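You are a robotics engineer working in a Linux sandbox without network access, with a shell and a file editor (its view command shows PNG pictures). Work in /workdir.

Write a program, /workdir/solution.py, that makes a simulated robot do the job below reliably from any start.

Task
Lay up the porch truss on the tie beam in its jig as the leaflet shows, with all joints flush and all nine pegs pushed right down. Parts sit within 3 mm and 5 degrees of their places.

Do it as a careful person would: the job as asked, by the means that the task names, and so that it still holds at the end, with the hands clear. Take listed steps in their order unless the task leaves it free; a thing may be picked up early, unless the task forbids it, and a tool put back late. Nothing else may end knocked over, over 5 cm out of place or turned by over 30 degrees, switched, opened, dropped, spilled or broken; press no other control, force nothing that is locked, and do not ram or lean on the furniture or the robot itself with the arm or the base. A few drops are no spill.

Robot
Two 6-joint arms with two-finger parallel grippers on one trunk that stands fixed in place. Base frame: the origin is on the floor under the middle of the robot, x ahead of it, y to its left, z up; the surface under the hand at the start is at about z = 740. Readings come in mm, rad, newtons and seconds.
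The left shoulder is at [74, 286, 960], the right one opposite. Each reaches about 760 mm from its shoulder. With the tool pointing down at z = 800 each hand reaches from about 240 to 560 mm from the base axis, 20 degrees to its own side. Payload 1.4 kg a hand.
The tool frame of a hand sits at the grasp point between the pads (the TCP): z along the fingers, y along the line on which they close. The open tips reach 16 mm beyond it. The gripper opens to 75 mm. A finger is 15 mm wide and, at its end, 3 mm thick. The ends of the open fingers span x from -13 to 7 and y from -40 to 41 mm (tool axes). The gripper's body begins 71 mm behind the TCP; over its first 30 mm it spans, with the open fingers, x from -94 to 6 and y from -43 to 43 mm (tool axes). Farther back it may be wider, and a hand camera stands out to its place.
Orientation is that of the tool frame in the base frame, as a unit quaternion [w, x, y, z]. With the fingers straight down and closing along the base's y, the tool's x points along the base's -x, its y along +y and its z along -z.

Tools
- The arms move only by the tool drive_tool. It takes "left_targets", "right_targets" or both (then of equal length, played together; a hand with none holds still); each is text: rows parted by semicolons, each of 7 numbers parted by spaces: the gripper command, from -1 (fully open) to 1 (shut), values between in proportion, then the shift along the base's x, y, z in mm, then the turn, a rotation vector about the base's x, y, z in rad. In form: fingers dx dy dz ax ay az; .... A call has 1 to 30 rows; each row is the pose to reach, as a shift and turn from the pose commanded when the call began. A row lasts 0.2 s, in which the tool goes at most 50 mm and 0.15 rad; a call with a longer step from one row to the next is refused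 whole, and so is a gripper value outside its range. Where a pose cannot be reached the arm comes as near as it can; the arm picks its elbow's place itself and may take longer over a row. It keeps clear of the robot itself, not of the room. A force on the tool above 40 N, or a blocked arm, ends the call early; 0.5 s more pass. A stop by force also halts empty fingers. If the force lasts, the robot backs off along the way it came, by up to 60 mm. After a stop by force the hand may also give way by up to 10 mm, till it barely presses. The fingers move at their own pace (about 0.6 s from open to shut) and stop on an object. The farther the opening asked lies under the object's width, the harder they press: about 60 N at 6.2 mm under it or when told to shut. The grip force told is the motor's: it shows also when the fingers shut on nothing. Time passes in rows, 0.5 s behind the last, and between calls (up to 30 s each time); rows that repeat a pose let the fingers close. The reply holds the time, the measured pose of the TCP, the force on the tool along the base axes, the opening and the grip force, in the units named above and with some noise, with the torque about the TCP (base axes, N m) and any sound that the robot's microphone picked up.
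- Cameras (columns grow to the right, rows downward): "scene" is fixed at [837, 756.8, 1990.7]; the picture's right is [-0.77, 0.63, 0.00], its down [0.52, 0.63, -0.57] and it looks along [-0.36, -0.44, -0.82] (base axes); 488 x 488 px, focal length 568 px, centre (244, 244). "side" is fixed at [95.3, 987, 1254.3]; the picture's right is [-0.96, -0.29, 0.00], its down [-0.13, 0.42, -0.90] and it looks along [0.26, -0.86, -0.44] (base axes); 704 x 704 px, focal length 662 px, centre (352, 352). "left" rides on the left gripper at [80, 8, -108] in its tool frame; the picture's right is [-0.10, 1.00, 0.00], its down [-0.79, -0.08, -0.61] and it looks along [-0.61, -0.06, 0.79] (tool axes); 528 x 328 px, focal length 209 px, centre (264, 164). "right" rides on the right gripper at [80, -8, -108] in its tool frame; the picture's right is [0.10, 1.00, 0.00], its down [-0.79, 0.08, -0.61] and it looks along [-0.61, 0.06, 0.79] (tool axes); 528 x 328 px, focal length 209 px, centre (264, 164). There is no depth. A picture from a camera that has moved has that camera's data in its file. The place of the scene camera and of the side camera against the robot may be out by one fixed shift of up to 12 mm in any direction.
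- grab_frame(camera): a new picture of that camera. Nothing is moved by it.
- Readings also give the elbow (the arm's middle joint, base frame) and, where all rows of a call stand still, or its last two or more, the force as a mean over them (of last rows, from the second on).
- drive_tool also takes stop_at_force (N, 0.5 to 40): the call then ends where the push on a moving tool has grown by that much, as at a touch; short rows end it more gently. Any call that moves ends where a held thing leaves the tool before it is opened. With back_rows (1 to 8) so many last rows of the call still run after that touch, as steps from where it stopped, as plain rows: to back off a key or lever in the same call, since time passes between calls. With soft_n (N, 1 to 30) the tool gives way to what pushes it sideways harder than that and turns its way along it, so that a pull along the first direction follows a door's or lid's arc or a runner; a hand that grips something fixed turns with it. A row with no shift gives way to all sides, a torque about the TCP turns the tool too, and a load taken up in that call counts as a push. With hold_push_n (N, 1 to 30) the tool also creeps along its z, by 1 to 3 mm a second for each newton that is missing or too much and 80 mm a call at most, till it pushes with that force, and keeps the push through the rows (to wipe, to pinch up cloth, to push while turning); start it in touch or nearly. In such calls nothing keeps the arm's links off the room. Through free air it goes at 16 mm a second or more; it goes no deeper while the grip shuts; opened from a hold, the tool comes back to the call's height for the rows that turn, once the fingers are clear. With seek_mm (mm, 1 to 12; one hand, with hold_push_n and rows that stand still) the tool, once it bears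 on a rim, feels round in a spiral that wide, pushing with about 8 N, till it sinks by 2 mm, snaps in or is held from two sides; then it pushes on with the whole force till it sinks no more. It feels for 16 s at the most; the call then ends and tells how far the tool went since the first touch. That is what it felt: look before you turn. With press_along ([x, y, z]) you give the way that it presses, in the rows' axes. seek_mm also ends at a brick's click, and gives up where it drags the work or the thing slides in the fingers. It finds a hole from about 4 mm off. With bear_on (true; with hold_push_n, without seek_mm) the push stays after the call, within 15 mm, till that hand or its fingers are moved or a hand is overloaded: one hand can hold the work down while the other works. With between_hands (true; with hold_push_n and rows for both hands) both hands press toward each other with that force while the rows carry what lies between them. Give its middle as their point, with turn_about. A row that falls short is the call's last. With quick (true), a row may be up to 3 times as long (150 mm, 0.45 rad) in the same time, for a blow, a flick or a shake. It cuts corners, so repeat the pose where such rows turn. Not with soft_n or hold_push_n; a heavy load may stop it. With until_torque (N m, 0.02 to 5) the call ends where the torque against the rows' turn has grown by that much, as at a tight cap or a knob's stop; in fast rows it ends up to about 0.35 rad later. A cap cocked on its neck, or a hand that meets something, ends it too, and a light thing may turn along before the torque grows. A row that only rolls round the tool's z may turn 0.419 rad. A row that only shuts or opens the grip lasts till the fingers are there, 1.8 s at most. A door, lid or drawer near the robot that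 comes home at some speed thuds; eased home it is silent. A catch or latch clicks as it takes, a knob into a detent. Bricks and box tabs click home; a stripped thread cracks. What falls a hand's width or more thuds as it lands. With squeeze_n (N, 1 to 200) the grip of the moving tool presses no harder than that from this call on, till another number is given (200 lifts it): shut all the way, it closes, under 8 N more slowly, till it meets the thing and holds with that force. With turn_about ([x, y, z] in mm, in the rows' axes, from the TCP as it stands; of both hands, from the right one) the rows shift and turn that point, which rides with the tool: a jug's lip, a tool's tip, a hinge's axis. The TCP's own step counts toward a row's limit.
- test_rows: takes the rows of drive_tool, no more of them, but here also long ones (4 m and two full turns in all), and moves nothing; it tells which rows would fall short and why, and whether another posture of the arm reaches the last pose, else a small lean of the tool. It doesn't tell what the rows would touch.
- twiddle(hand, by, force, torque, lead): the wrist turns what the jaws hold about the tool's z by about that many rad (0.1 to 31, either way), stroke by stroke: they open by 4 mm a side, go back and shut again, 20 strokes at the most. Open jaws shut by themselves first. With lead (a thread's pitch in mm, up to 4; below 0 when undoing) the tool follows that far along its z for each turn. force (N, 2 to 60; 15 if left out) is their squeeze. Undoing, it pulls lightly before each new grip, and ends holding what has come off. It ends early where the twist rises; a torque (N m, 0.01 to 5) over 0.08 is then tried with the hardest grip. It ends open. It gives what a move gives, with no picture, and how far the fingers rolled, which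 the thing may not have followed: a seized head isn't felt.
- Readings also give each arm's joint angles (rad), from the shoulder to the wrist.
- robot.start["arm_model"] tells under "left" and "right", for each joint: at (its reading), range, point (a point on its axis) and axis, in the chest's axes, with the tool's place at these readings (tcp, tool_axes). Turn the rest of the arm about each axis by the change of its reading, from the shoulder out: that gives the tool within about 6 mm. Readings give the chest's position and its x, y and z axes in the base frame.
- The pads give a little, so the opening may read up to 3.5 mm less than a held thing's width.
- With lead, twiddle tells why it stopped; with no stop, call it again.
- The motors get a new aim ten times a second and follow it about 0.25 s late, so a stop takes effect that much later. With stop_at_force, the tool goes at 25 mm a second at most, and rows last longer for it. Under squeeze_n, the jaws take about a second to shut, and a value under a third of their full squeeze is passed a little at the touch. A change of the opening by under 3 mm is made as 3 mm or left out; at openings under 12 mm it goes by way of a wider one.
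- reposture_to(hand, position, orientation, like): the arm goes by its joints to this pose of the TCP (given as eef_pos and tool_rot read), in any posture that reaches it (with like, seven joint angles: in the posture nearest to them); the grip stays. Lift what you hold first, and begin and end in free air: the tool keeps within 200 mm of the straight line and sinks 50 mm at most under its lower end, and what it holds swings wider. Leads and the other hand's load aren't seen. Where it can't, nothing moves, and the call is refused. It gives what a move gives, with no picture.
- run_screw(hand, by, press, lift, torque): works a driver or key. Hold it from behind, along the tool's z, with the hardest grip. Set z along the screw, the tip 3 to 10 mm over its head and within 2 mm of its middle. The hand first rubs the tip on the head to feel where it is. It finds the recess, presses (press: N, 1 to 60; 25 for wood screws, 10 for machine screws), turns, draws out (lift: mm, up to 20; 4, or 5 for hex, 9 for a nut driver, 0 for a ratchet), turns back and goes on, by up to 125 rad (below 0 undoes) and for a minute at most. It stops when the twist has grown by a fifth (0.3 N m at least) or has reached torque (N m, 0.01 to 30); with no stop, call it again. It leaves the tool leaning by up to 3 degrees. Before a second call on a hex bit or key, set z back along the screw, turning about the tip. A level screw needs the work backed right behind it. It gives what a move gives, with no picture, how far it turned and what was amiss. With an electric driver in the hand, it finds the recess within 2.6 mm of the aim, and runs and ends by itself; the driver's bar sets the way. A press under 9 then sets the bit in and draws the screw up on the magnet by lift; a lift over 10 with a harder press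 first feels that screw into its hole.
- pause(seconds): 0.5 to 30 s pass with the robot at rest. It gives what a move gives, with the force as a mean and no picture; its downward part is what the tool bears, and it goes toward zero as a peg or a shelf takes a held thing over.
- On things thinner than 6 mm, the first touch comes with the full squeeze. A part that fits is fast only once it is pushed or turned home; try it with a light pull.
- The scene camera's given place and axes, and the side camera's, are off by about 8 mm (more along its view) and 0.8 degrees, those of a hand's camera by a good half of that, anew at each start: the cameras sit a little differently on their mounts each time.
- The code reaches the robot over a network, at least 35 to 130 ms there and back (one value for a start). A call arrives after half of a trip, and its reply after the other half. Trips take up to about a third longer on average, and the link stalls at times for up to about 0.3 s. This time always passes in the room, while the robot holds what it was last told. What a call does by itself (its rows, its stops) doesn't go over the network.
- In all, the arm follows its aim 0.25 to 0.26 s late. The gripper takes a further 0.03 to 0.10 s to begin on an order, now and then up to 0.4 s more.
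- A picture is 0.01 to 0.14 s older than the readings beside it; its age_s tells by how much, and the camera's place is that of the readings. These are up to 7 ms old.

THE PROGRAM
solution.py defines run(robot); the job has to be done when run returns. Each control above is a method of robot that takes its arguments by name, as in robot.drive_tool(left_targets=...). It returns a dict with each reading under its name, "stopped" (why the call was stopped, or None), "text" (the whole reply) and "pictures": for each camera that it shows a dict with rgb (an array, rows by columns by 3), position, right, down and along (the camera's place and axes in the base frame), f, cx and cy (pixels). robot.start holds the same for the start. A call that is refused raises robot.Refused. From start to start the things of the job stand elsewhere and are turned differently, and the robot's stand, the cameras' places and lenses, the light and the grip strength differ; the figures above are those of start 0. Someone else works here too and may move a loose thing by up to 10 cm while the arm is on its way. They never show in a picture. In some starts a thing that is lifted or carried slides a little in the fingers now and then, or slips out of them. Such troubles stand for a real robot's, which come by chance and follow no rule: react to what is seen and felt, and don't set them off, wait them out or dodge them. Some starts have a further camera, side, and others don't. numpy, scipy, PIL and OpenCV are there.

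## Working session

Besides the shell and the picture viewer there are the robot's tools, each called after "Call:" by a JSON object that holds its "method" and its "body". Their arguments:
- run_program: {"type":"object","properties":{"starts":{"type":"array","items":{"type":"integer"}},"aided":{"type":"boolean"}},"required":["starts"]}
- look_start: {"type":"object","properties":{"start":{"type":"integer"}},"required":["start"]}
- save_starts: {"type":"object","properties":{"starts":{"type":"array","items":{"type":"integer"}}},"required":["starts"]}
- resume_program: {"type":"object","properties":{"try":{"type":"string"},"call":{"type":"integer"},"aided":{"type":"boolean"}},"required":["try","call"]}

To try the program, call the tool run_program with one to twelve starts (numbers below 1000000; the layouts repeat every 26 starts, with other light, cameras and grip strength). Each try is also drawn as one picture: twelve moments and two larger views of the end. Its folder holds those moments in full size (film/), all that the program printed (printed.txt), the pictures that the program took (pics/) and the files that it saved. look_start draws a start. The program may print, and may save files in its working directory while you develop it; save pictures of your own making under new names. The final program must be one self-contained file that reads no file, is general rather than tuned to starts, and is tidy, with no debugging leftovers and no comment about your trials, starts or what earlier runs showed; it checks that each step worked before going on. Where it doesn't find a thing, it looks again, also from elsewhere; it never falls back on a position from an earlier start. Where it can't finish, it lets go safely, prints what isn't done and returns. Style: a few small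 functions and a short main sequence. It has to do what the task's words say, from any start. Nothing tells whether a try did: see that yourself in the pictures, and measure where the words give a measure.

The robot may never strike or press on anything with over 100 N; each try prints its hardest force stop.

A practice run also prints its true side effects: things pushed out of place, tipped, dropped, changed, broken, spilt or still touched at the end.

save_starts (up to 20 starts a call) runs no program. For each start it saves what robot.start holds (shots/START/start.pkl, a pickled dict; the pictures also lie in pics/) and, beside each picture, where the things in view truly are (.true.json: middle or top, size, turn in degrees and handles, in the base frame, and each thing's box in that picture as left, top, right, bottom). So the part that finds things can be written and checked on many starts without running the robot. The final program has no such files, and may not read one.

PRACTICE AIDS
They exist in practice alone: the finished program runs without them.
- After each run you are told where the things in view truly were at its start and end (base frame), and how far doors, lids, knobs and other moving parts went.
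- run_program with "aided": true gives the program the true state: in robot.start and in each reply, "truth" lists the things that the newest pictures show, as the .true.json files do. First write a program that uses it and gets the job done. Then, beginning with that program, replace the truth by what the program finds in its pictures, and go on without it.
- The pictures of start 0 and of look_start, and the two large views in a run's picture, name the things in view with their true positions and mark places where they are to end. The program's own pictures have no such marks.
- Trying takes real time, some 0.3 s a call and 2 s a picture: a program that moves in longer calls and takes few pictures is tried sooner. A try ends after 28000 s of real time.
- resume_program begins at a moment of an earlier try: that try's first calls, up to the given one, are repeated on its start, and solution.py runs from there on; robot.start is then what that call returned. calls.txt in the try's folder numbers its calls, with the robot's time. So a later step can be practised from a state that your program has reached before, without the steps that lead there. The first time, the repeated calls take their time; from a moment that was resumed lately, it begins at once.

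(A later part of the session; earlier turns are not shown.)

Call:
{"method": "run_program", "body": {"starts": [156,161,162,137,138,139,140,141,142,143,144,145]}}

```text
start 156: the program ran to its end; ended at 881 s after 513 calls; force stops 0; side effects: none; picture: runs/032_start156/film.png
truly, at the start (base frame, mm): wide king post middle [384.0, 485.0, 755.0], turned 13.0 degrees; long rafter middle [419.0, 242.0, 755.0], turned 135.0 degrees; long rafter middle [416.0, -165.0, 755.0], turned -135.0 degrees; red strut middle [249.0, -359.0, 755.0], turned 2.0 degrees; red strut middle [274.0, -534.0, 755.0], turned 18.0 degrees; dovetailed cleat middle [434.0, 322.0, 755.0], turned -106.0 degrees; dovetailed cleat middle [524.0, 271.0, 755.0], turned -56.0 degrees; short peg middle [476.0, -278.0, 775.0], turned -109.0 degrees; short peg middle [465.0, -312.0, 775.0], turned -109.0 degrees; short peg middle [453.0, -346.0, 775.0], turned -109.0 degrees; short peg middle [510.0, -289.0, 775.0], turned -109.0 degrees; short peg middle [499.0, -324.0, 775.0], turned -109.0 degrees; short peg middle [487.0, -358.0, 775.0], turned -109.0 degrees; short peg middle [544.0, -301.0, 775.0], turned -109.0 degrees; short peg middle [533.0, -335.0, 775.0], turned -109.0 degrees; short peg middle [521.0, -369.0, 775.0], turned -109.0 degrees
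truly, at the end (base frame, mm): wide king post middle [353.0, 40.0, 764.0], turned 0.0 degrees; long rafter middle [337.0, 167.0, 764.0], turned 135.0 degrees; long rafter middle [337.0, -87.0, 764.0], turned -135.0 degrees; red strut middle [332.0, 86.0, 764.0], turned 45.0 degrees; red strut middle [332.0, -6.0, 764.0], turned -45.0 degrees; dovetailed cleat middle [347.0, 194.0, 764.0], turned -47.0 degrees; dovetailed cleat middle [347.0, -115.0, 764.0], turned -135.0 degrees; short peg middle [450.0, 26.0, 776.0], turned 116.0 degrees; short peg middle [375.0, -49.0, 776.0], turned 26.0 degrees; short peg middle [235.0, -190.0, 776.0], turned -175.0 degrees; short peg middle [450.0, 54.0, 777.0], turned -63.0 degrees; short peg middle [234.0, 40.0, 777.0], turned -87.0 degrees; short peg middle [300.0, 26.0, 776.0], turned -109.0 degrees; short peg middle [234.0, 270.0, 776.0], turned -84.0 degrees; short peg middle [375.0, 129.0, 777.0], turned 94.0 degrees; short peg middle [301.0, 54.0, 776.0], turned -176.0 degrees
The truss is laid up and pegged.

start 161: the program ran to its end; ended at 990 s after 548 calls; force stops 0; side effects: none; picture: runs/032_start161/film.png
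truly, at the start (base frame, mm): wide king post middle [321.0, 524.0, 755.0], turned -172.0 degrees; long rafter middle [431.0, 291.0, 755.0], turned 133.0 degrees; long rafter middle [413.0, -156.0, 755.0], turned -127.0 degrees; red strut middle [553.0, -405.0, 755.0], turned 143.0 degrees; red strut middle [234.0, -471.0, 755.0], turned 165.0 degrees; dovetailed cleat middle [420.0, 405.0, 755.0], turned -103.0 degrees; dovetailed cleat middle [537.0, 373.0, 755.0], turned -105.0 degrees; short peg middle [462.0, -173.0, 775.0], turned -66.0 degrees; short peg middle [476.0, -206.0, 775.0], turned -66.0 degrees; short peg middle [491.0, -238.0, 775.0], turned -66.0 degrees; short peg middle [495.0, -158.0, 775.0], turned -66.0 degrees; short peg middle [509.0, -191.0, 775.0], turned -66.0 degrees; short peg middle [524.0, -224.0, 775.0], turned -66.0 degrees; short peg middle [528.0, -144.0, 775.0], turned -66.0 degrees; short peg middle [542.0, -177.0, 775.0], turned -66.0 degrees; short peg middle [557.0, -209.0, 775.0], turned -66.0 degrees
truly, at the end (base frame, mm): wide king post middle [354.0, 90.0, 764.0], turned 0.0 degrees; long rafter middle [338.0, 217.0, 764.0], turned 135.0 degrees; long rafter middle [338.0, -38.0, 764.0], turned -135.0 degrees; red strut middle [333.0, 136.0, 764.0], turned 45.0 degrees; red strut middle [333.0, 43.0, 764.0], turned -45.0 degrees; dovetailed cleat middle [347.0, 244.0, 764.0], turned -45.0 degrees; dovetailed cleat middle [347.0, -64.0, 764.0], turned -134.0 degrees; short peg middle [235.0, -140.0, 776.0], turned -61.0 degrees; short peg middle [376.0, 0.0, 777.0], turned 44.0 degrees; short peg middle [451.0, 75.0, 776.0], turned 115.0 degrees; short peg middle [301.0, 76.0, 776.0], turned -179.0 degrees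; short peg middle [236.0, 90.0, 777.0], turned -160.0 degrees; short peg middle [451.0, 104.0, 776.0], turned 2.0 degrees; short peg middle [301.0, 104.0, 777.0], turned 46.0 degrees; short peg middle [376.0, 179.0, 777.0], turned 23.0 degrees; short peg middle [235.0, 321.0, 776.0], turned -111.0 degrees
The truss is laid up and pegged.

start 162: the program ran to its end; ended at 1030 s after 543 calls; force stops 0; side effects: none; picture: runs/032_start162/film.png
truly, at the start (base frame, mm): wide king post middle [456.0, 434.0, 755.0], turned 2.0 degrees; long rafter middle [436.0, 154.0, 755.0], turned 140.0 degrees; long rafter middle [431.0, -268.0, 755.0], turned -139.0 degrees; red strut middle [230.0, -461.0, 755.0], turned -11.0 degrees; red strut middle [378.0, -571.0, 755.0], turned 5.0 degrees; dovetailed cleat middle [432.0, 353.0, 755.0], turned 171.0 degrees; dovetailed cleat middle [474.0, 227.0, 755.0], turned -82.0 degrees; short peg middle [424.0, -406.0, 775.0], turned -115.0 degrees; short peg middle [409.0, -439.0, 775.0], turned -115.0 degrees; short peg middle [394.0, -471.0, 775.0], turned -115.0 degrees; short peg middle [456.0, -421.0, 775.0], turned -115.0 degrees; short peg middle [441.0, -454.0, 775.0], turned -115.0 degrees; short peg middle [426.0, -487.0, 775.0], turned -115.0 degrees; short peg middle [489.0, -436.0, 775.0], turned -115.0 degrees; short peg middle [474.0, -469.0, 775.0], turned -115.0 degrees; short peg middle [459.0, -502.0, 775.0], turned -115.0 degrees
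truly, at the end (base frame, mm): wide king post middle [354.0, -60.0, 764.0], turned 0.0 degrees; long rafter middle [337.0, 67.0, 764.0], turned 135.0 degrees; long rafter middle [337.0, -188.0, 764.0], turned -135.0 degrees; red strut middle [333.0, -14.0, 764.0], turned 45.0 degrees; red strut middle [332.0, -106.0, 764.0], turned -45.0 degrees; dovetailed cleat middle [347.0, 94.0, 764.0], turned -46.0 degrees; dovetailed cleat middle [347.0, -215.0, 764.0], turned -135.0 degrees; short peg middle [450.0, -74.0, 776.0], turned -115.0 degrees; short peg middle [375.0, -149.0, 776.0], turned -138.0 degrees; short peg middle [235.0, -291.0, 776.0], turned -25.0 degrees; short peg middle [301.0, -46.0, 777.0], turned 153.0 degrees; short peg middle [234.0, -60.0, 776.0], turned -25.0 degrees; short peg middle [301.0, -74.0, 776.0], turned -92.0 degrees; short peg middle [234.0, 170.0, 776.0], turned -1.0 degrees; short peg middle [375.0, 30.0, 776.0], turned -92.0 degrees; short peg middle [450.0, -46.0, 776.0], turned -92.0 degrees
Trying again, as the king post is not where it was.
Trying again, as the left arm was stopped: stopped in row 4 (left hand): the held thing left the tool; the commanded pose is now the measured one.
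Trying again, as the left arm was stopped: stopped in row 4 (left hand): the held thing left the tool; the commanded pose is now the measured one.
The truss is laid up and pegged.

start 137: the program ran to its end; ended at 909 s after 495 calls; force stops 0; side effects: none; picture: runs/032_start137/film.png
truly, at the start (base frame, mm): wide king post middle [450.0, 457.0, 755.0], turned -11.0 degrees; long rafter middle [516.0, 194.0, 755.0], turned 135.0 degrees; long rafter middle [520.0, -197.0, 755.0], turned -135.0 degrees; red strut middle [330.0, -409.0, 755.0], turned -15.0 degrees; red strut middle [537.0, -480.0, 755.0], turned 179.0 degrees; dovetailed cleat middle [520.0, 258.0, 755.0], turned -74.0 degrees; dovetailed cleat middle [626.0, 170.0, 755.0], turned -52.0 degrees; short peg middle [533.0, -304.0, 775.0], turned -62.0 degrees; short peg middle [550.0, -336.0, 775.0], turned -62.0 degrees; short peg middle [566.0, -368.0, 775.0], turned -62.0 degrees; short peg middle [565.0, -288.0, 775.0], turned -62.0 degrees; short peg middle [581.0, -319.0, 775.0], turned -62.0 degrees; short peg middle [598.0, -351.0, 775.0], turned -62.0 degrees; short peg middle [597.0, -271.0, 775.0], turned -62.0 degrees; short peg middle [613.0, -303.0, 775.0], turned -62.0 degrees; short peg middle [630.0, -335.0, 775.0], turned -62.0 degrees
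truly, at the end (base frame, mm): wide king post middle [453.0, -10.0, 764.0], turned 0.0 degrees; long rafter middle [437.0, 117.0, 764.0], turned 135.0 degrees; long rafter middle [437.0, -138.0, 764.0], turned -135.0 degrees; red strut middle [432.0, 36.0, 764.0], turned 45.0 degrees; red strut middle [433.0, -57.0, 764.0], turned -45.0 degrees; dovetailed cleat middle [446.0, 144.0, 764.0], turned -45.0 degrees; dovetailed cleat middle [447.0, -165.0, 764.0], turned -134.0 degrees; short peg middle [334.0, -241.0, 776.0], turned -62.0 degrees; short peg middle [476.0, -100.0, 776.0], turned 140.0 degrees; short peg middle [401.0, -25.0, 777.0], turned 5.0 degrees; short peg middle [550.0, -25.0, 776.0], turned -40.0 degrees; short peg middle [334.0, -10.0, 776.0], turned 27.0 degrees; short peg middle [400.0, 4.0, 777.0], turned 28.0 degrees; short peg middle [550.0, 4.0, 777.0], turned -40.0 degrees; short peg middle [475.0, 79.0, 776.0], turned -16.0 degrees; short peg middle [335.0, 220.0, 777.0], turned -62.0 degrees
The truss is laid up and pegged.

start 138: the program ran to its end; ended at 966 s after 526 calls; force stops 0; side effects: none; picture: runs/032_start138/film.png
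truly, at the start (base frame, mm): wide king post middle [395.0, 425.0, 755.0], turned 3.0 degrees; long rafter middle [491.0, 159.0, 755.0], turned 123.0 degrees; long rafter middle [467.0, -248.0, 755.0], turned -134.0 degrees; red strut middle [328.0, -532.0, 755.0], turned 110.0 degrees; red strut middle [583.0, -596.0, 755.0], turned 109.0 degrees; dovetailed cleat middle [500.0, 282.0, 755.0], turned -80.0 degrees; dovetailed cleat middle [545.0, 180.0, 755.0], turned -62.0 degrees; short peg middle [467.0, -348.0, 775.0], turned -54.0 degrees; short peg middle [488.0, -377.0, 775.0], turned -54.0 degrees; short peg middle [509.0, -406.0, 775.0], turned -54.0 degrees; short peg middle [496.0, -327.0, 775.0], turned -54.0 degrees; short peg middle [517.0, -356.0, 775.0], turned -54.0 degrees; short peg middle [538.0, -385.0, 775.0], turned -54.0 degrees; short peg middle [526.0, -306.0, 775.0], turned -54.0 degrees; short peg middle [547.0, -335.0, 775.0], turned -54.0 degrees; short peg middle [568.0, -364.0, 775.0], turned -54.0 degrees
truly, at the end (base frame, mm): wide king post middle [404.0, -60.0, 764.0], turned 0.0 degrees; long rafter middle [388.0, 67.0, 764.0], turned 135.0 degrees; long rafter middle [387.0, -188.0, 764.0], turned -135.0 degrees; red strut middle [383.0, -14.0, 764.0], turned 45.0 degrees; red strut middle [383.0, -107.0, 764.0], turned -45.0 degrees; dovetailed cleat middle [397.0, 94.0, 764.0], turned -46.0 degrees; dovetailed cleat middle [397.0, -215.0, 764.0], turned -135.0 degrees; short peg middle [285.0, -291.0, 777.0], turned 36.0 degrees; short peg middle [426.0, -150.0, 776.0], turned -146.0 degrees; short peg middle [285.0, -60.0, 777.0], turned 148.0 degrees; short peg middle [501.0, -75.0, 776.0], turned -55.0 degrees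; short peg middle [352.0, -75.0, 776.0], turned -54.0 degrees; short peg middle [501.0, -46.0, 776.0], turned 15.0 degrees; short peg middle [351.0, -46.0, 776.0], turned -32.0 degrees; short peg middle [426.0, 30.0, 777.0], turned 15.0 degrees; short peg middle [285.0, 170.0, 776.0], turned 14.0 degrees
The truss is laid up and pegged.

start 139: the program ran to its end; ended at 874 s after 469 calls; force stops 0; side effects: none; picture: runs/032_start139/film.png
truly, at the start (base frame, mm): wide king post middle [357.0, 466.0, 755.0], turned 22.0 degrees; long rafter middle [431.0, 181.0, 755.0], turned 125.0 degrees; long rafter middle [416.0, -265.0, 755.0], turned -135.0 degrees; red strut middle [521.0, -549.0, 755.0], turned 40.0 degrees; red strut middle [273.0, -538.0, 755.0], turned 177.0 degrees; dovetailed cleat middle [353.0, 210.0, 755.0], turned -84.0 degrees; dovetailed cleat middle [476.0, 232.0, 755.0], turned -101.0 degrees; short peg middle [489.0, -308.0, 775.0], turned -91.0 degrees; short peg middle [489.0, -344.0, 775.0], turned -91.0 degrees; short peg middle [488.0, -380.0, 775.0], turned -91.0 degrees; short peg middle [525.0, -308.0, 775.0], turned -91.0 degrees; short peg middle [525.0, -344.0, 775.0], turned -91.0 degrees; short peg middle [524.0, -380.0, 775.0], turned -91.0 degrees; short peg middle [561.0, -309.0, 775.0], turned -91.0 degrees; short peg middle [561.0, -345.0, 775.0], turned -91.0 degrees; short peg middle [560.0, -381.0, 775.0], turned -91.0 degrees
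truly, at the end (base frame, mm): wide king post middle [354.0, -60.0, 764.0], turned 0.0 degrees; long rafter middle [338.0, 67.0, 764.0], turned 135.0 degrees; long rafter middle [337.0, -187.0, 764.0], turned -135.0 degrees; red strut middle [333.0, -14.0, 764.0], turned 45.0 degrees; red strut middle [333.0, -106.0, 764.0], turned -45.0 degrees; dovetailed cleat middle [347.0, -214.0, 764.0], turned -134.0 degrees; dovetailed cleat middle [347.0, 94.0, 764.0], turned -46.0 degrees; short peg middle [234.0, -290.0, 777.0], turned -158.0 degrees; short peg middle [376.0, -149.0, 776.0], turned -70.0 degrees; short peg middle [450.0, -74.0, 776.0], turned 133.0 degrees; short peg middle [301.0, -74.0, 776.0], turned 179.0 degrees; short peg middle [235.0, -60.0, 777.0], turned 179.0 degrees; short peg middle [451.0, -46.0, 777.0], turned -90.0 degrees; short peg middle [301.0, -46.0, 776.0], turned 0.0 degrees; short peg middle [376.0, 29.0, 776.0], turned -26.0 degrees; short peg middle [235.0, 170.0, 776.0], turned -1.0 degrees
The truss is laid up and pegged.

start 140: the program ran to its end; ended at 857 s after 499 calls; force stops 0; side effects: none; picture: runs/032_start140/film.png
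truly, at the start (base frame, mm): wide king post middle [448.0, 497.0, 755.0], turned 15.0 degrees; long rafter middle [516.0, 194.0, 755.0], turned 135.0 degrees; long rafter middle [516.0, -215.0, 755.0], turned -135.0 degrees; red strut middle [454.0, -526.0, 755.0], turned -116.0 degrees; red strut middle [601.0, -493.0, 755.0], turned -7.0 degrees; dovetailed cleat middle [429.0, 344.0, 755.0], turned -66.0 degrees; dovetailed cleat middle [639.0, 226.0, 755.0], turned -62.0 degrees; short peg middle [552.0, -287.0, 775.0], turned -113.0 degrees; short peg middle [539.0, -320.0, 775.0], turned -113.0 degrees; short peg middle [525.0, -354.0, 775.0], turned -113.0 degrees; short peg middle [586.0, -301.0, 775.0], turned -113.0 degrees; short peg middle [572.0, -334.0, 775.0], turned -113.0 degrees; short peg middle [558.0, -368.0, 775.0], turned -113.0 degrees; short peg middle [619.0, -315.0, 775.0], turned -113.0 degrees; short peg middle [605.0, -348.0, 775.0], turned -113.0 degrees; short peg middle [591.0, -381.0, 775.0], turned -113.0 degrees
truly, at the end (base frame, mm): wide king post middle [454.0, -10.0, 764.0], turned 0.0 degrees; long rafter middle [438.0, 117.0, 764.0], turned 135.0 degrees; long rafter middle [438.0, -138.0, 764.0], turned -135.0 degrees; red strut middle [433.0, 36.0, 764.0], turned 45.0 degrees; red strut middle [433.0, -57.0, 764.0], turned -45.0 degrees; dovetailed cleat middle [447.0, 144.0, 764.0], turned -45.0 degrees; dovetailed cleat middle [447.0, -165.0, 764.0], turned -135.0 degrees; short peg middle [551.0, -25.0, 776.0], turned -90.0 degrees; short peg middle [476.0, -99.0, 776.0], turned -135.0 degrees; short peg middle [335.0, -240.0, 777.0], turned 67.0 degrees; short peg middle [551.0, 4.0, 776.0], turned -89.0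 degrees; short peg middle [335.0, -10.0, 776.0], turned -45.0 degrees; short peg middle [401.0, -24.0, 776.0], turned -67.0 degrees; short peg middle [335.0, 220.0, 776.0], turned -111.0 degrees; short peg middle [476.0, 79.0, 777.0], turned -90.0 degrees; short peg middle [401.0, 4.0, 776.0], turned -23.0 degrees
The truss is laid up and pegged.

start 141: the program ran to its end; ended at 904 s after 514 calls; force stops 0; side effects: none; picture: runs/032_start141/film.png
truly, at the start (base frame, mm): wide king post middle [430.0, 351.0, 755.0], turned -22.0 degrees; long rafter middle [651.0, 214.0, 755.0], turned -90.0 degrees; long rafter middle [521.0, -303.0, 755.0], turned -136.0 degrees; red strut middle [312.0, -570.0, 755.0], turned 58.0 degrees; red strut middle [514.0, -616.0, 755.0], turned -175.0 degrees; dovetailed cleat middle [446.0, 167.0, 755.0], turned -25.0 degrees; dovetailed cleat middle [548.0, 209.0, 755.0], turned -82.0 degrees; short peg middle [510.0, -425.0, 775.0], turned -130.0 degrees; short peg middle [487.0, -453.0, 775.0], turned -130.0 degrees; short peg middle [463.0, -481.0, 775.0], turned -130.0 degrees; short peg middle [537.0, -448.0, 775.0], turned -130.0 degrees; short peg middle [514.0, -476.0, 775.0], turned -130.0 degrees; short peg middle [491.0, -504.0, 775.0], turned -130.0 degrees; short peg middle [565.0, -471.0, 775.0], turned -130.0 degrees; short peg middle [542.0, -499.0, 775.0], turned -130.0 degrees; short peg middle [519.0, -527.0, 775.0], turned -130.0 degrees
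truly, at the end (base frame, mm): wide king post middle [454.0, -110.0, 764.0], turned 0.0 degrees; long rafter middle [438.0, 17.0, 764.0], turned 135.0 degrees; long rafter middle [438.0, -237.0, 764.0], turned -135.0 degrees; red strut middle [433.0, -64.0, 764.0], turned 45.0 degrees; red strut middle [432.0, -156.0, 764.0], turned -45.0 degrees; dovetailed cleat middle [447.0, -264.0, 764.0], turned -136.0 degrees; dovetailed cleat middle [448.0, 45.0, 764.0], turned -45.0 degrees; short peg middle [551.0, -124.0, 777.0], turned -84.0 degrees; short peg middle [475.0, -199.0, 777.0], turned -107.0 degrees; short peg middle [335.0, -340.0, 777.0], turned -173.0 degrees; short peg middle [551.0, -96.0, 777.0], turned -107.0 degrees; short peg middle [335.0, -110.0, 777.0], turned -132.0 degrees; short peg middle [401.0, -124.0, 776.0], turned -106.0 degrees; short peg middle [335.0, 120.0, 776.0], turned -61.0 degrees; short peg middle [476.0, -21.0, 777.0], turned -130.0 degrees; short peg middle [401.0, -96.0, 777.0], turned 120.0 degrees
The truss is laid up and pegged.

start 142: the program ran to its end; ended at 779 s after 457 calls; force stops 0; side effects: none; picture: runs/032_start142/film.png
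truly, at the start (base frame, mm): wide king post middle [415.0, 366.0, 755.0], turned 1.0 degrees; long rafter middle [446.0, 119.0, 755.0], turned 126.0 degrees; long rafter middle [421.0, -258.0, 755.0], turned -133.0 degrees; red strut middle [222.0, -507.0, 755.0], turned -11.0 degrees; red strut middle [487.0, -569.0, 755.0], turned 88.0 degrees; dovetailed cleat middle [244.0, 484.0, 755.0], turned 93.0 degrees; dovetailed cleat middle [472.0, 270.0, 755.0], turned -71.0 degrees; short peg middle [414.0, -362.0, 775.0], turned -63.0 degrees; short peg middle [431.0, -394.0, 775.0], turned -63.0 degrees; short peg middle [447.0, -426.0, 775.0], turned -63.0 degrees; short peg middle [446.0, -346.0, 775.0], turned -63.0 degrees; short peg middle [463.0, -378.0, 775.0], turned -63.0 degrees; short peg middle [479.0, -410.0, 775.0], turned -63.0 degrees; short peg middle [479.0, -329.0, 775.0], turned -63.0 degrees; short peg middle [495.0, -361.0, 775.0], turned -63.0 degrees; short peg middle [511.0, -394.0, 775.0], turned -63.0 degrees
truly, at the end (base frame, mm): wide king post middle [354.0, -60.0, 764.0], turned 0.0 degrees; long rafter middle [338.0, 67.0, 764.0], turned 135.0 degrees; long rafter middle [337.0, -187.0, 764.0], turned -135.0 degrees; red strut middle [333.0, -14.0, 764.0], turned 45.0 degrees; red strut middle [333.0, -107.0, 764.0], turned -45.0 degrees; dovetailed cleat middle [348.0, 94.0, 764.0], turned -45.0 degrees; dovetailed cleat middle [346.0, -214.0, 764.0], turned -135.0 degrees; short peg middle [234.0, -291.0, 777.0], turned -132.0 degrees; short peg middle [375.0, -150.0, 777.0], turned -89.0 degrees; short peg middle [301.0, -74.0, 777.0], turned -110.0 degrees; short peg middle [450.0, -74.0, 777.0], turned -134.0 degrees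; short peg middle [235.0, -60.0, 777.0], turned 21.0 degrees; short peg middle [301.0, -46.0, 776.0], turned 48.0 degrees; short peg middle [451.0, -46.0, 777.0], turned 68.0 degrees; short peg middle [376.0, 29.0, 777.0], turned -151.0 degrees; short peg middle [235.0, 170.0, 776.0], turned 28.0 degrees
The truss is laid up and pegged.

start 143: the program ran to its end; ended at 894 s after 469 calls; force stops 0; side effects: none; picture: runs/032_start143/film.png
truly, at the start (base frame, mm): wide king post middle [373.0, 335.0, 755.0], turned 6.0 degrees; long rafter middle [421.0, 110.0, 755.0], turned 136.0 degrees; long rafter middle [416.0, -315.0, 755.0], turned -135.0 degrees; red strut middle [329.0, -533.0, 755.0], turned 17.0 degrees; red strut middle [432.0, -624.0, 755.0], turned -170.0 degrees; dovetailed cleat middle [422.0, 204.0, 755.0], turned -84.0 degrees; dovetailed cleat middle [522.0, 103.0, 755.0], turned -67.0 degrees; short peg middle [579.0, -368.0, 775.0], turned -126.0 degrees; short peg middle [558.0, -397.0, 775.0], turned -126.0 degrees; short peg middle [537.0, -426.0, 775.0], turned -126.0 degrees; short peg middle [609.0, -389.0, 775.0], turned -126.0 degrees; short peg middle [587.0, -418.0, 775.0], turned -126.0 degrees; short peg middle [566.0, -447.0, 775.0], turned -126.0 degrees; short peg middle [638.0, -410.0, 775.0], turned -126.0 degrees; short peg middle [617.0, -439.0, 775.0], turned -126.0 degrees; short peg middle [595.0, -468.0, 775.0], turned -126.0 degrees
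truly, at the end (base frame, mm): wide king post middle [354.0, -110.0, 764.0], turned 0.0 degrees; long rafter middle [338.0, 17.0, 764.0], turned 135.0 degrees; long rafter middle [338.0, -238.0, 764.0], turned -135.0 degrees; red strut middle [333.0, -64.0, 764.0], turned 45.0 degrees; red strut middle [333.0, -157.0, 764.0], turned -45.0 degrees; dovetailed cleat middle [347.0, 43.0, 764.0], turned -45.0 degrees; dovetailed cleat middle [348.0, -265.0, 764.0], turned -135.0 degrees; short peg middle [451.0, -125.0, 776.0], turned -153.0 degrees; short peg middle [375.0, -200.0, 776.0], turned -61.0 degrees; short peg middle [235.0, -341.0, 777.0], turned 72.0 degrees; short peg middle [451.0, -96.0, 777.0], turned -36.0 degrees; short peg middle [235.0, -110.0, 776.0], turned 100.0 degrees; short peg middle [301.0, -124.0, 777.0], turned -85.0 degrees; short peg middle [234.0, 119.0, 777.0], turned 37.0 degrees; short peg middle [376.0, -21.0, 776.0], turned -126.0 degrees; short peg middle [301.0, -96.0, 776.0], turned -13.0 degrees
The truss is laid up and pegged.

start 144: the program ran to its end; ended at 975 s after 548 calls; force stops 0; side effects: none; picture: runs/032_start144/film.png
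truly, at the start (base frame, mm): wide king post middle [408.0, 465.0, 755.0], turned -2.0 degrees; long rafter middle [484.0, 230.0, 755.0], turned 131.0 degrees; long rafter middle [466.0, -165.0, 755.0], turned -135.0 degrees; red strut middle [400.0, -512.0, 755.0], turned -5.0 degrees; red strut middle [278.0, -394.0, 755.0], turned 30.0 degrees; dovetailed cleat middle [495.0, 367.0, 755.0], turned -75.0 degrees; dovetailed cleat middle [426.0, 569.0, 755.0], turned 171.0 degrees; short peg middle [521.0, -265.0, 775.0], turned -76.0 degrees; short peg middle [529.0, -299.0, 775.0], turned -76.0 degrees; short peg middle [538.0, -334.0, 775.0], turned -76.0 degrees; short peg middle [555.0, -256.0, 775.0], turned -76.0 degrees; short peg middle [564.0, -290.0, 775.0], turned -76.0 degrees; short peg middle [573.0, -325.0, 775.0], turned -76.0 degrees; short peg middle [590.0, -247.0, 775.0], turned -76.0 degrees; short peg middle [599.0, -282.0, 775.0], turned -76.0 degrees; short peg middle [608.0, -316.0, 775.0], turned -76.0 degrees
truly, at the end (base frame, mm): wide king post middle [404.0, 40.0, 764.0], turned 0.0 degrees; long rafter middle [388.0, 168.0, 764.0], turned 135.0 degrees; long rafter middle [388.0, -87.0, 764.0], turned -135.0 degrees; red strut middle [383.0, 87.0, 764.0], turned 45.0 degrees; red strut middle [383.0, -6.0, 764.0], turned -45.0 degrees; dovetailed cleat middle [397.0, -114.0, 764.0], turned -137.0 degrees; dovetailed cleat middle [398.0, 195.0, 764.0], turned -47.0 degrees; short peg middle [284.0, -190.0, 777.0], turned -167.0 degrees; short peg middle [426.0, -49.0, 777.0], turned -166.0 degrees; short peg middle [501.0, 26.0, 777.0], turned -53.0 degrees; short peg middle [351.0, 27.0, 776.0], turned -8.0 degrees; short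 peg middle [285.0, 41.0, 777.0], turned 150.0 degrees; short peg middle [501.0, 55.0, 776.0], turned -53.0 degrees; short peg middle [351.0, 55.0, 776.0], turned 125.0 degrees; short peg middle [426.0, 130.0, 777.0], turned -31.0 degrees; short peg middle [285.0, 271.0, 776.0], turned 84.0 degrees
Trying again, as the cleat is not where it was.
The truss is laid up and pegged.

start 145: the program ran to its end; ended at 863 s after 495 calls; force stops 0; side effects: none; picture: runs/032_start145/film.png
truly, at the start (base frame, mm): wide king post middle [375.0, 278.0, 755.0], turned -8.0 degrees; long rafter middle [412.0, 53.0, 755.0], turned 132.0 degrees; long rafter middle [416.0, -365.0, 755.0], turned -135.0 degrees; red strut middle [234.0, -576.0, 755.0], turned -1.0 degrees; red strut middle [264.0, -674.0, 755.0], turned 29.0 degrees; dovetailed cleat middle [411.0, 172.0, 755.0], turned -104.0 degrees; dovetailed cleat middle [521.0, 118.0, 755.0], turned -113.0 degrees; short peg middle [428.0, -505.0, 775.0], turned -57.0 degrees; short peg middle [447.0, -535.0, 775.0], turned -57.0 degrees; short peg middle [467.0, -566.0, 775.0], turned -57.0 degrees; short peg middle [458.0, -486.0, 775.0], turned -57.0 degrees; short peg middle [478.0, -516.0, 775.0], turned -57.0 degrees; short peg middle [497.0, -546.0, 775.0], turned -57.0 degrees; short peg middle [488.0, -466.0, 775.0], turned -57.0 degrees; short peg middle [508.0, -496.0, 775.0], turned -57.0 degrees; short peg middle [527.0, -526.0, 775.0], turned -57.0 degrees
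truly, at the end (base frame, mm): wide king post middle [354.0, -160.0, 764.0], turned 0.0 degrees; long rafter middle [338.0, -33.0, 764.0], turned 135.0 degrees; long rafter middle [338.0, -288.0, 764.0], turned -135.0 degrees; red strut middle [333.0, -114.0, 764.0], turned 45.0 degrees; red strut middle [333.0, -207.0, 764.0], turned -46.0 degrees; dovetailed cleat middle [348.0, -6.0, 764.0], turned -45.0 degrees; dovetailed cleat middle [346.0, -315.0, 764.0], turned -135.0 degrees; short peg middle [235.0, -390.0, 777.0], turned 11.0 degrees; short peg middle [451.0, -175.0, 776.0], turned -125.0 degrees; short peg middle [451.0, -146.0, 777.0], turned 55.0 degrees; short peg middle [375.0, -250.0, 777.0], turned -57.0 degrees; short peg middle [235.0, -160.0, 777.0], turned -58.0 degrees; short peg middle [376.0, -71.0, 777.0], turned 33.0 degrees; short peg middle [301.0, -174.0, 777.0], turned -103.0 degrees; short peg middle [301.0, -146.0, 776.0], turned 15.0 degrees; short peg middle [235.0, 70.0, 777.0], turned 55.0 degrees
Trying again, as the right arm was stopped: stopped in row 4 (right hand): the held thing left the tool; the commanded pose is now the measured one.
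The truss is laid up and pegged.
```

View /workdir/runs/032_start162/film.png

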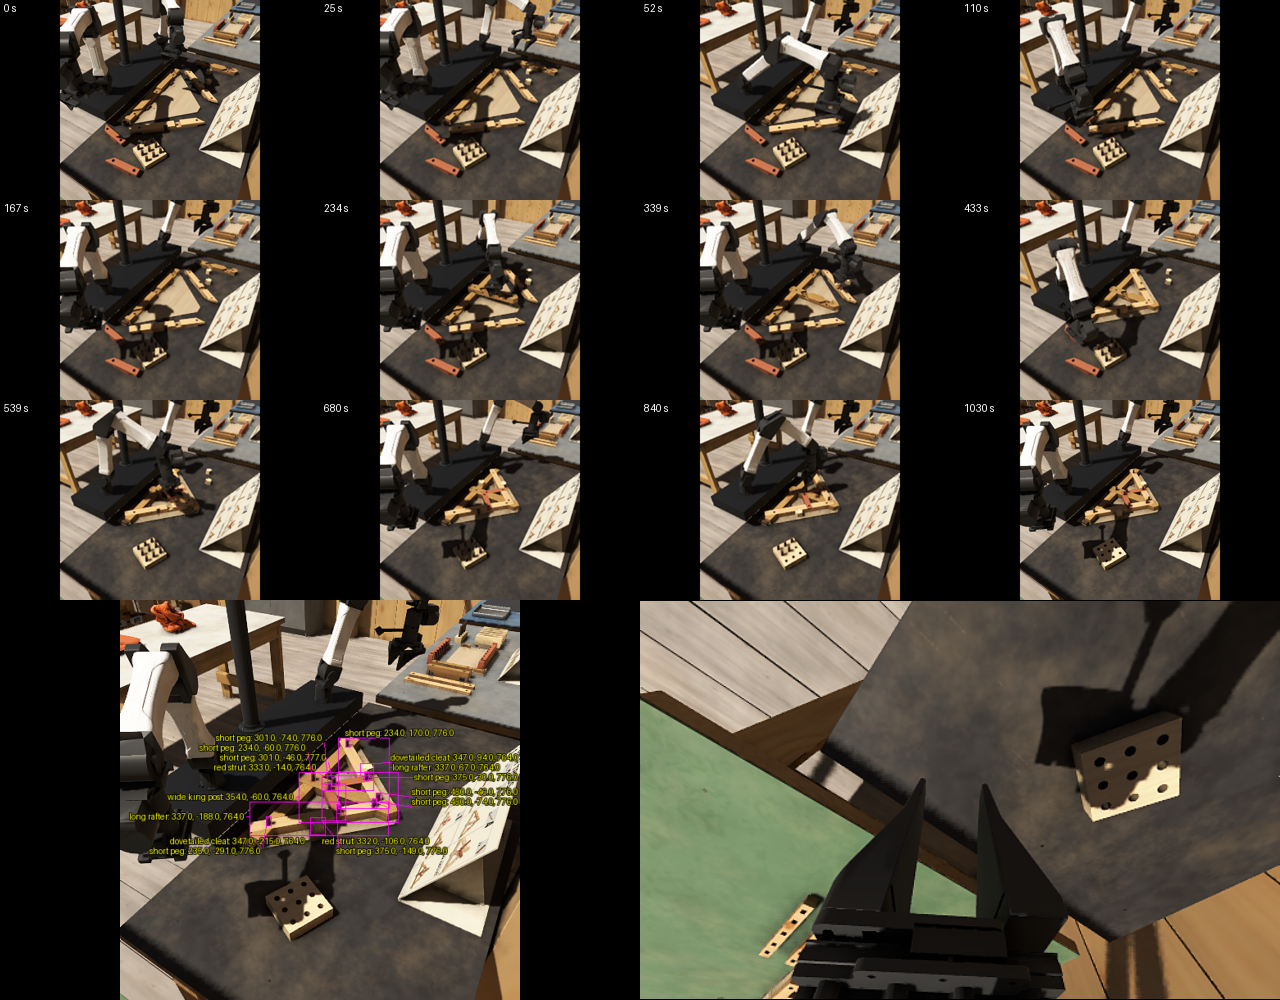

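```bash
cd /workdir && for s in 162 145; do echo == $s; ls runs/032_start$s; grep -n -i -E "left the tool|stopped|thud" runs/032_start$s/calls.txt | cut -c1-260; done; head -5 runs/032_start162/calls.txt | cut -c1-200; du -sh .
```

```text
== 162
calls.txt
film
film.png
pics
printed.txt
solution.py
== 145
calls.txt
film
film.png
pics
printed.txt
solution.py
1 1.7 s drive_tool
2 1.8 s grab_frame
3 3.6 s drive_tool
4 3.7 s grab_frame
5 5.5 s drive_tool
1.4G	.
```

```bash
cd /workdir && for d in runs/032_start*; do case $d in *162|*145) ;; *) rm -rf $d/pics $d/film;; esac; done; rm -rf runs/028_start109/pics runs/028_start109/film; cmp solution.py old/solution_032.py && du -sh .
```

```text
834M	.
```

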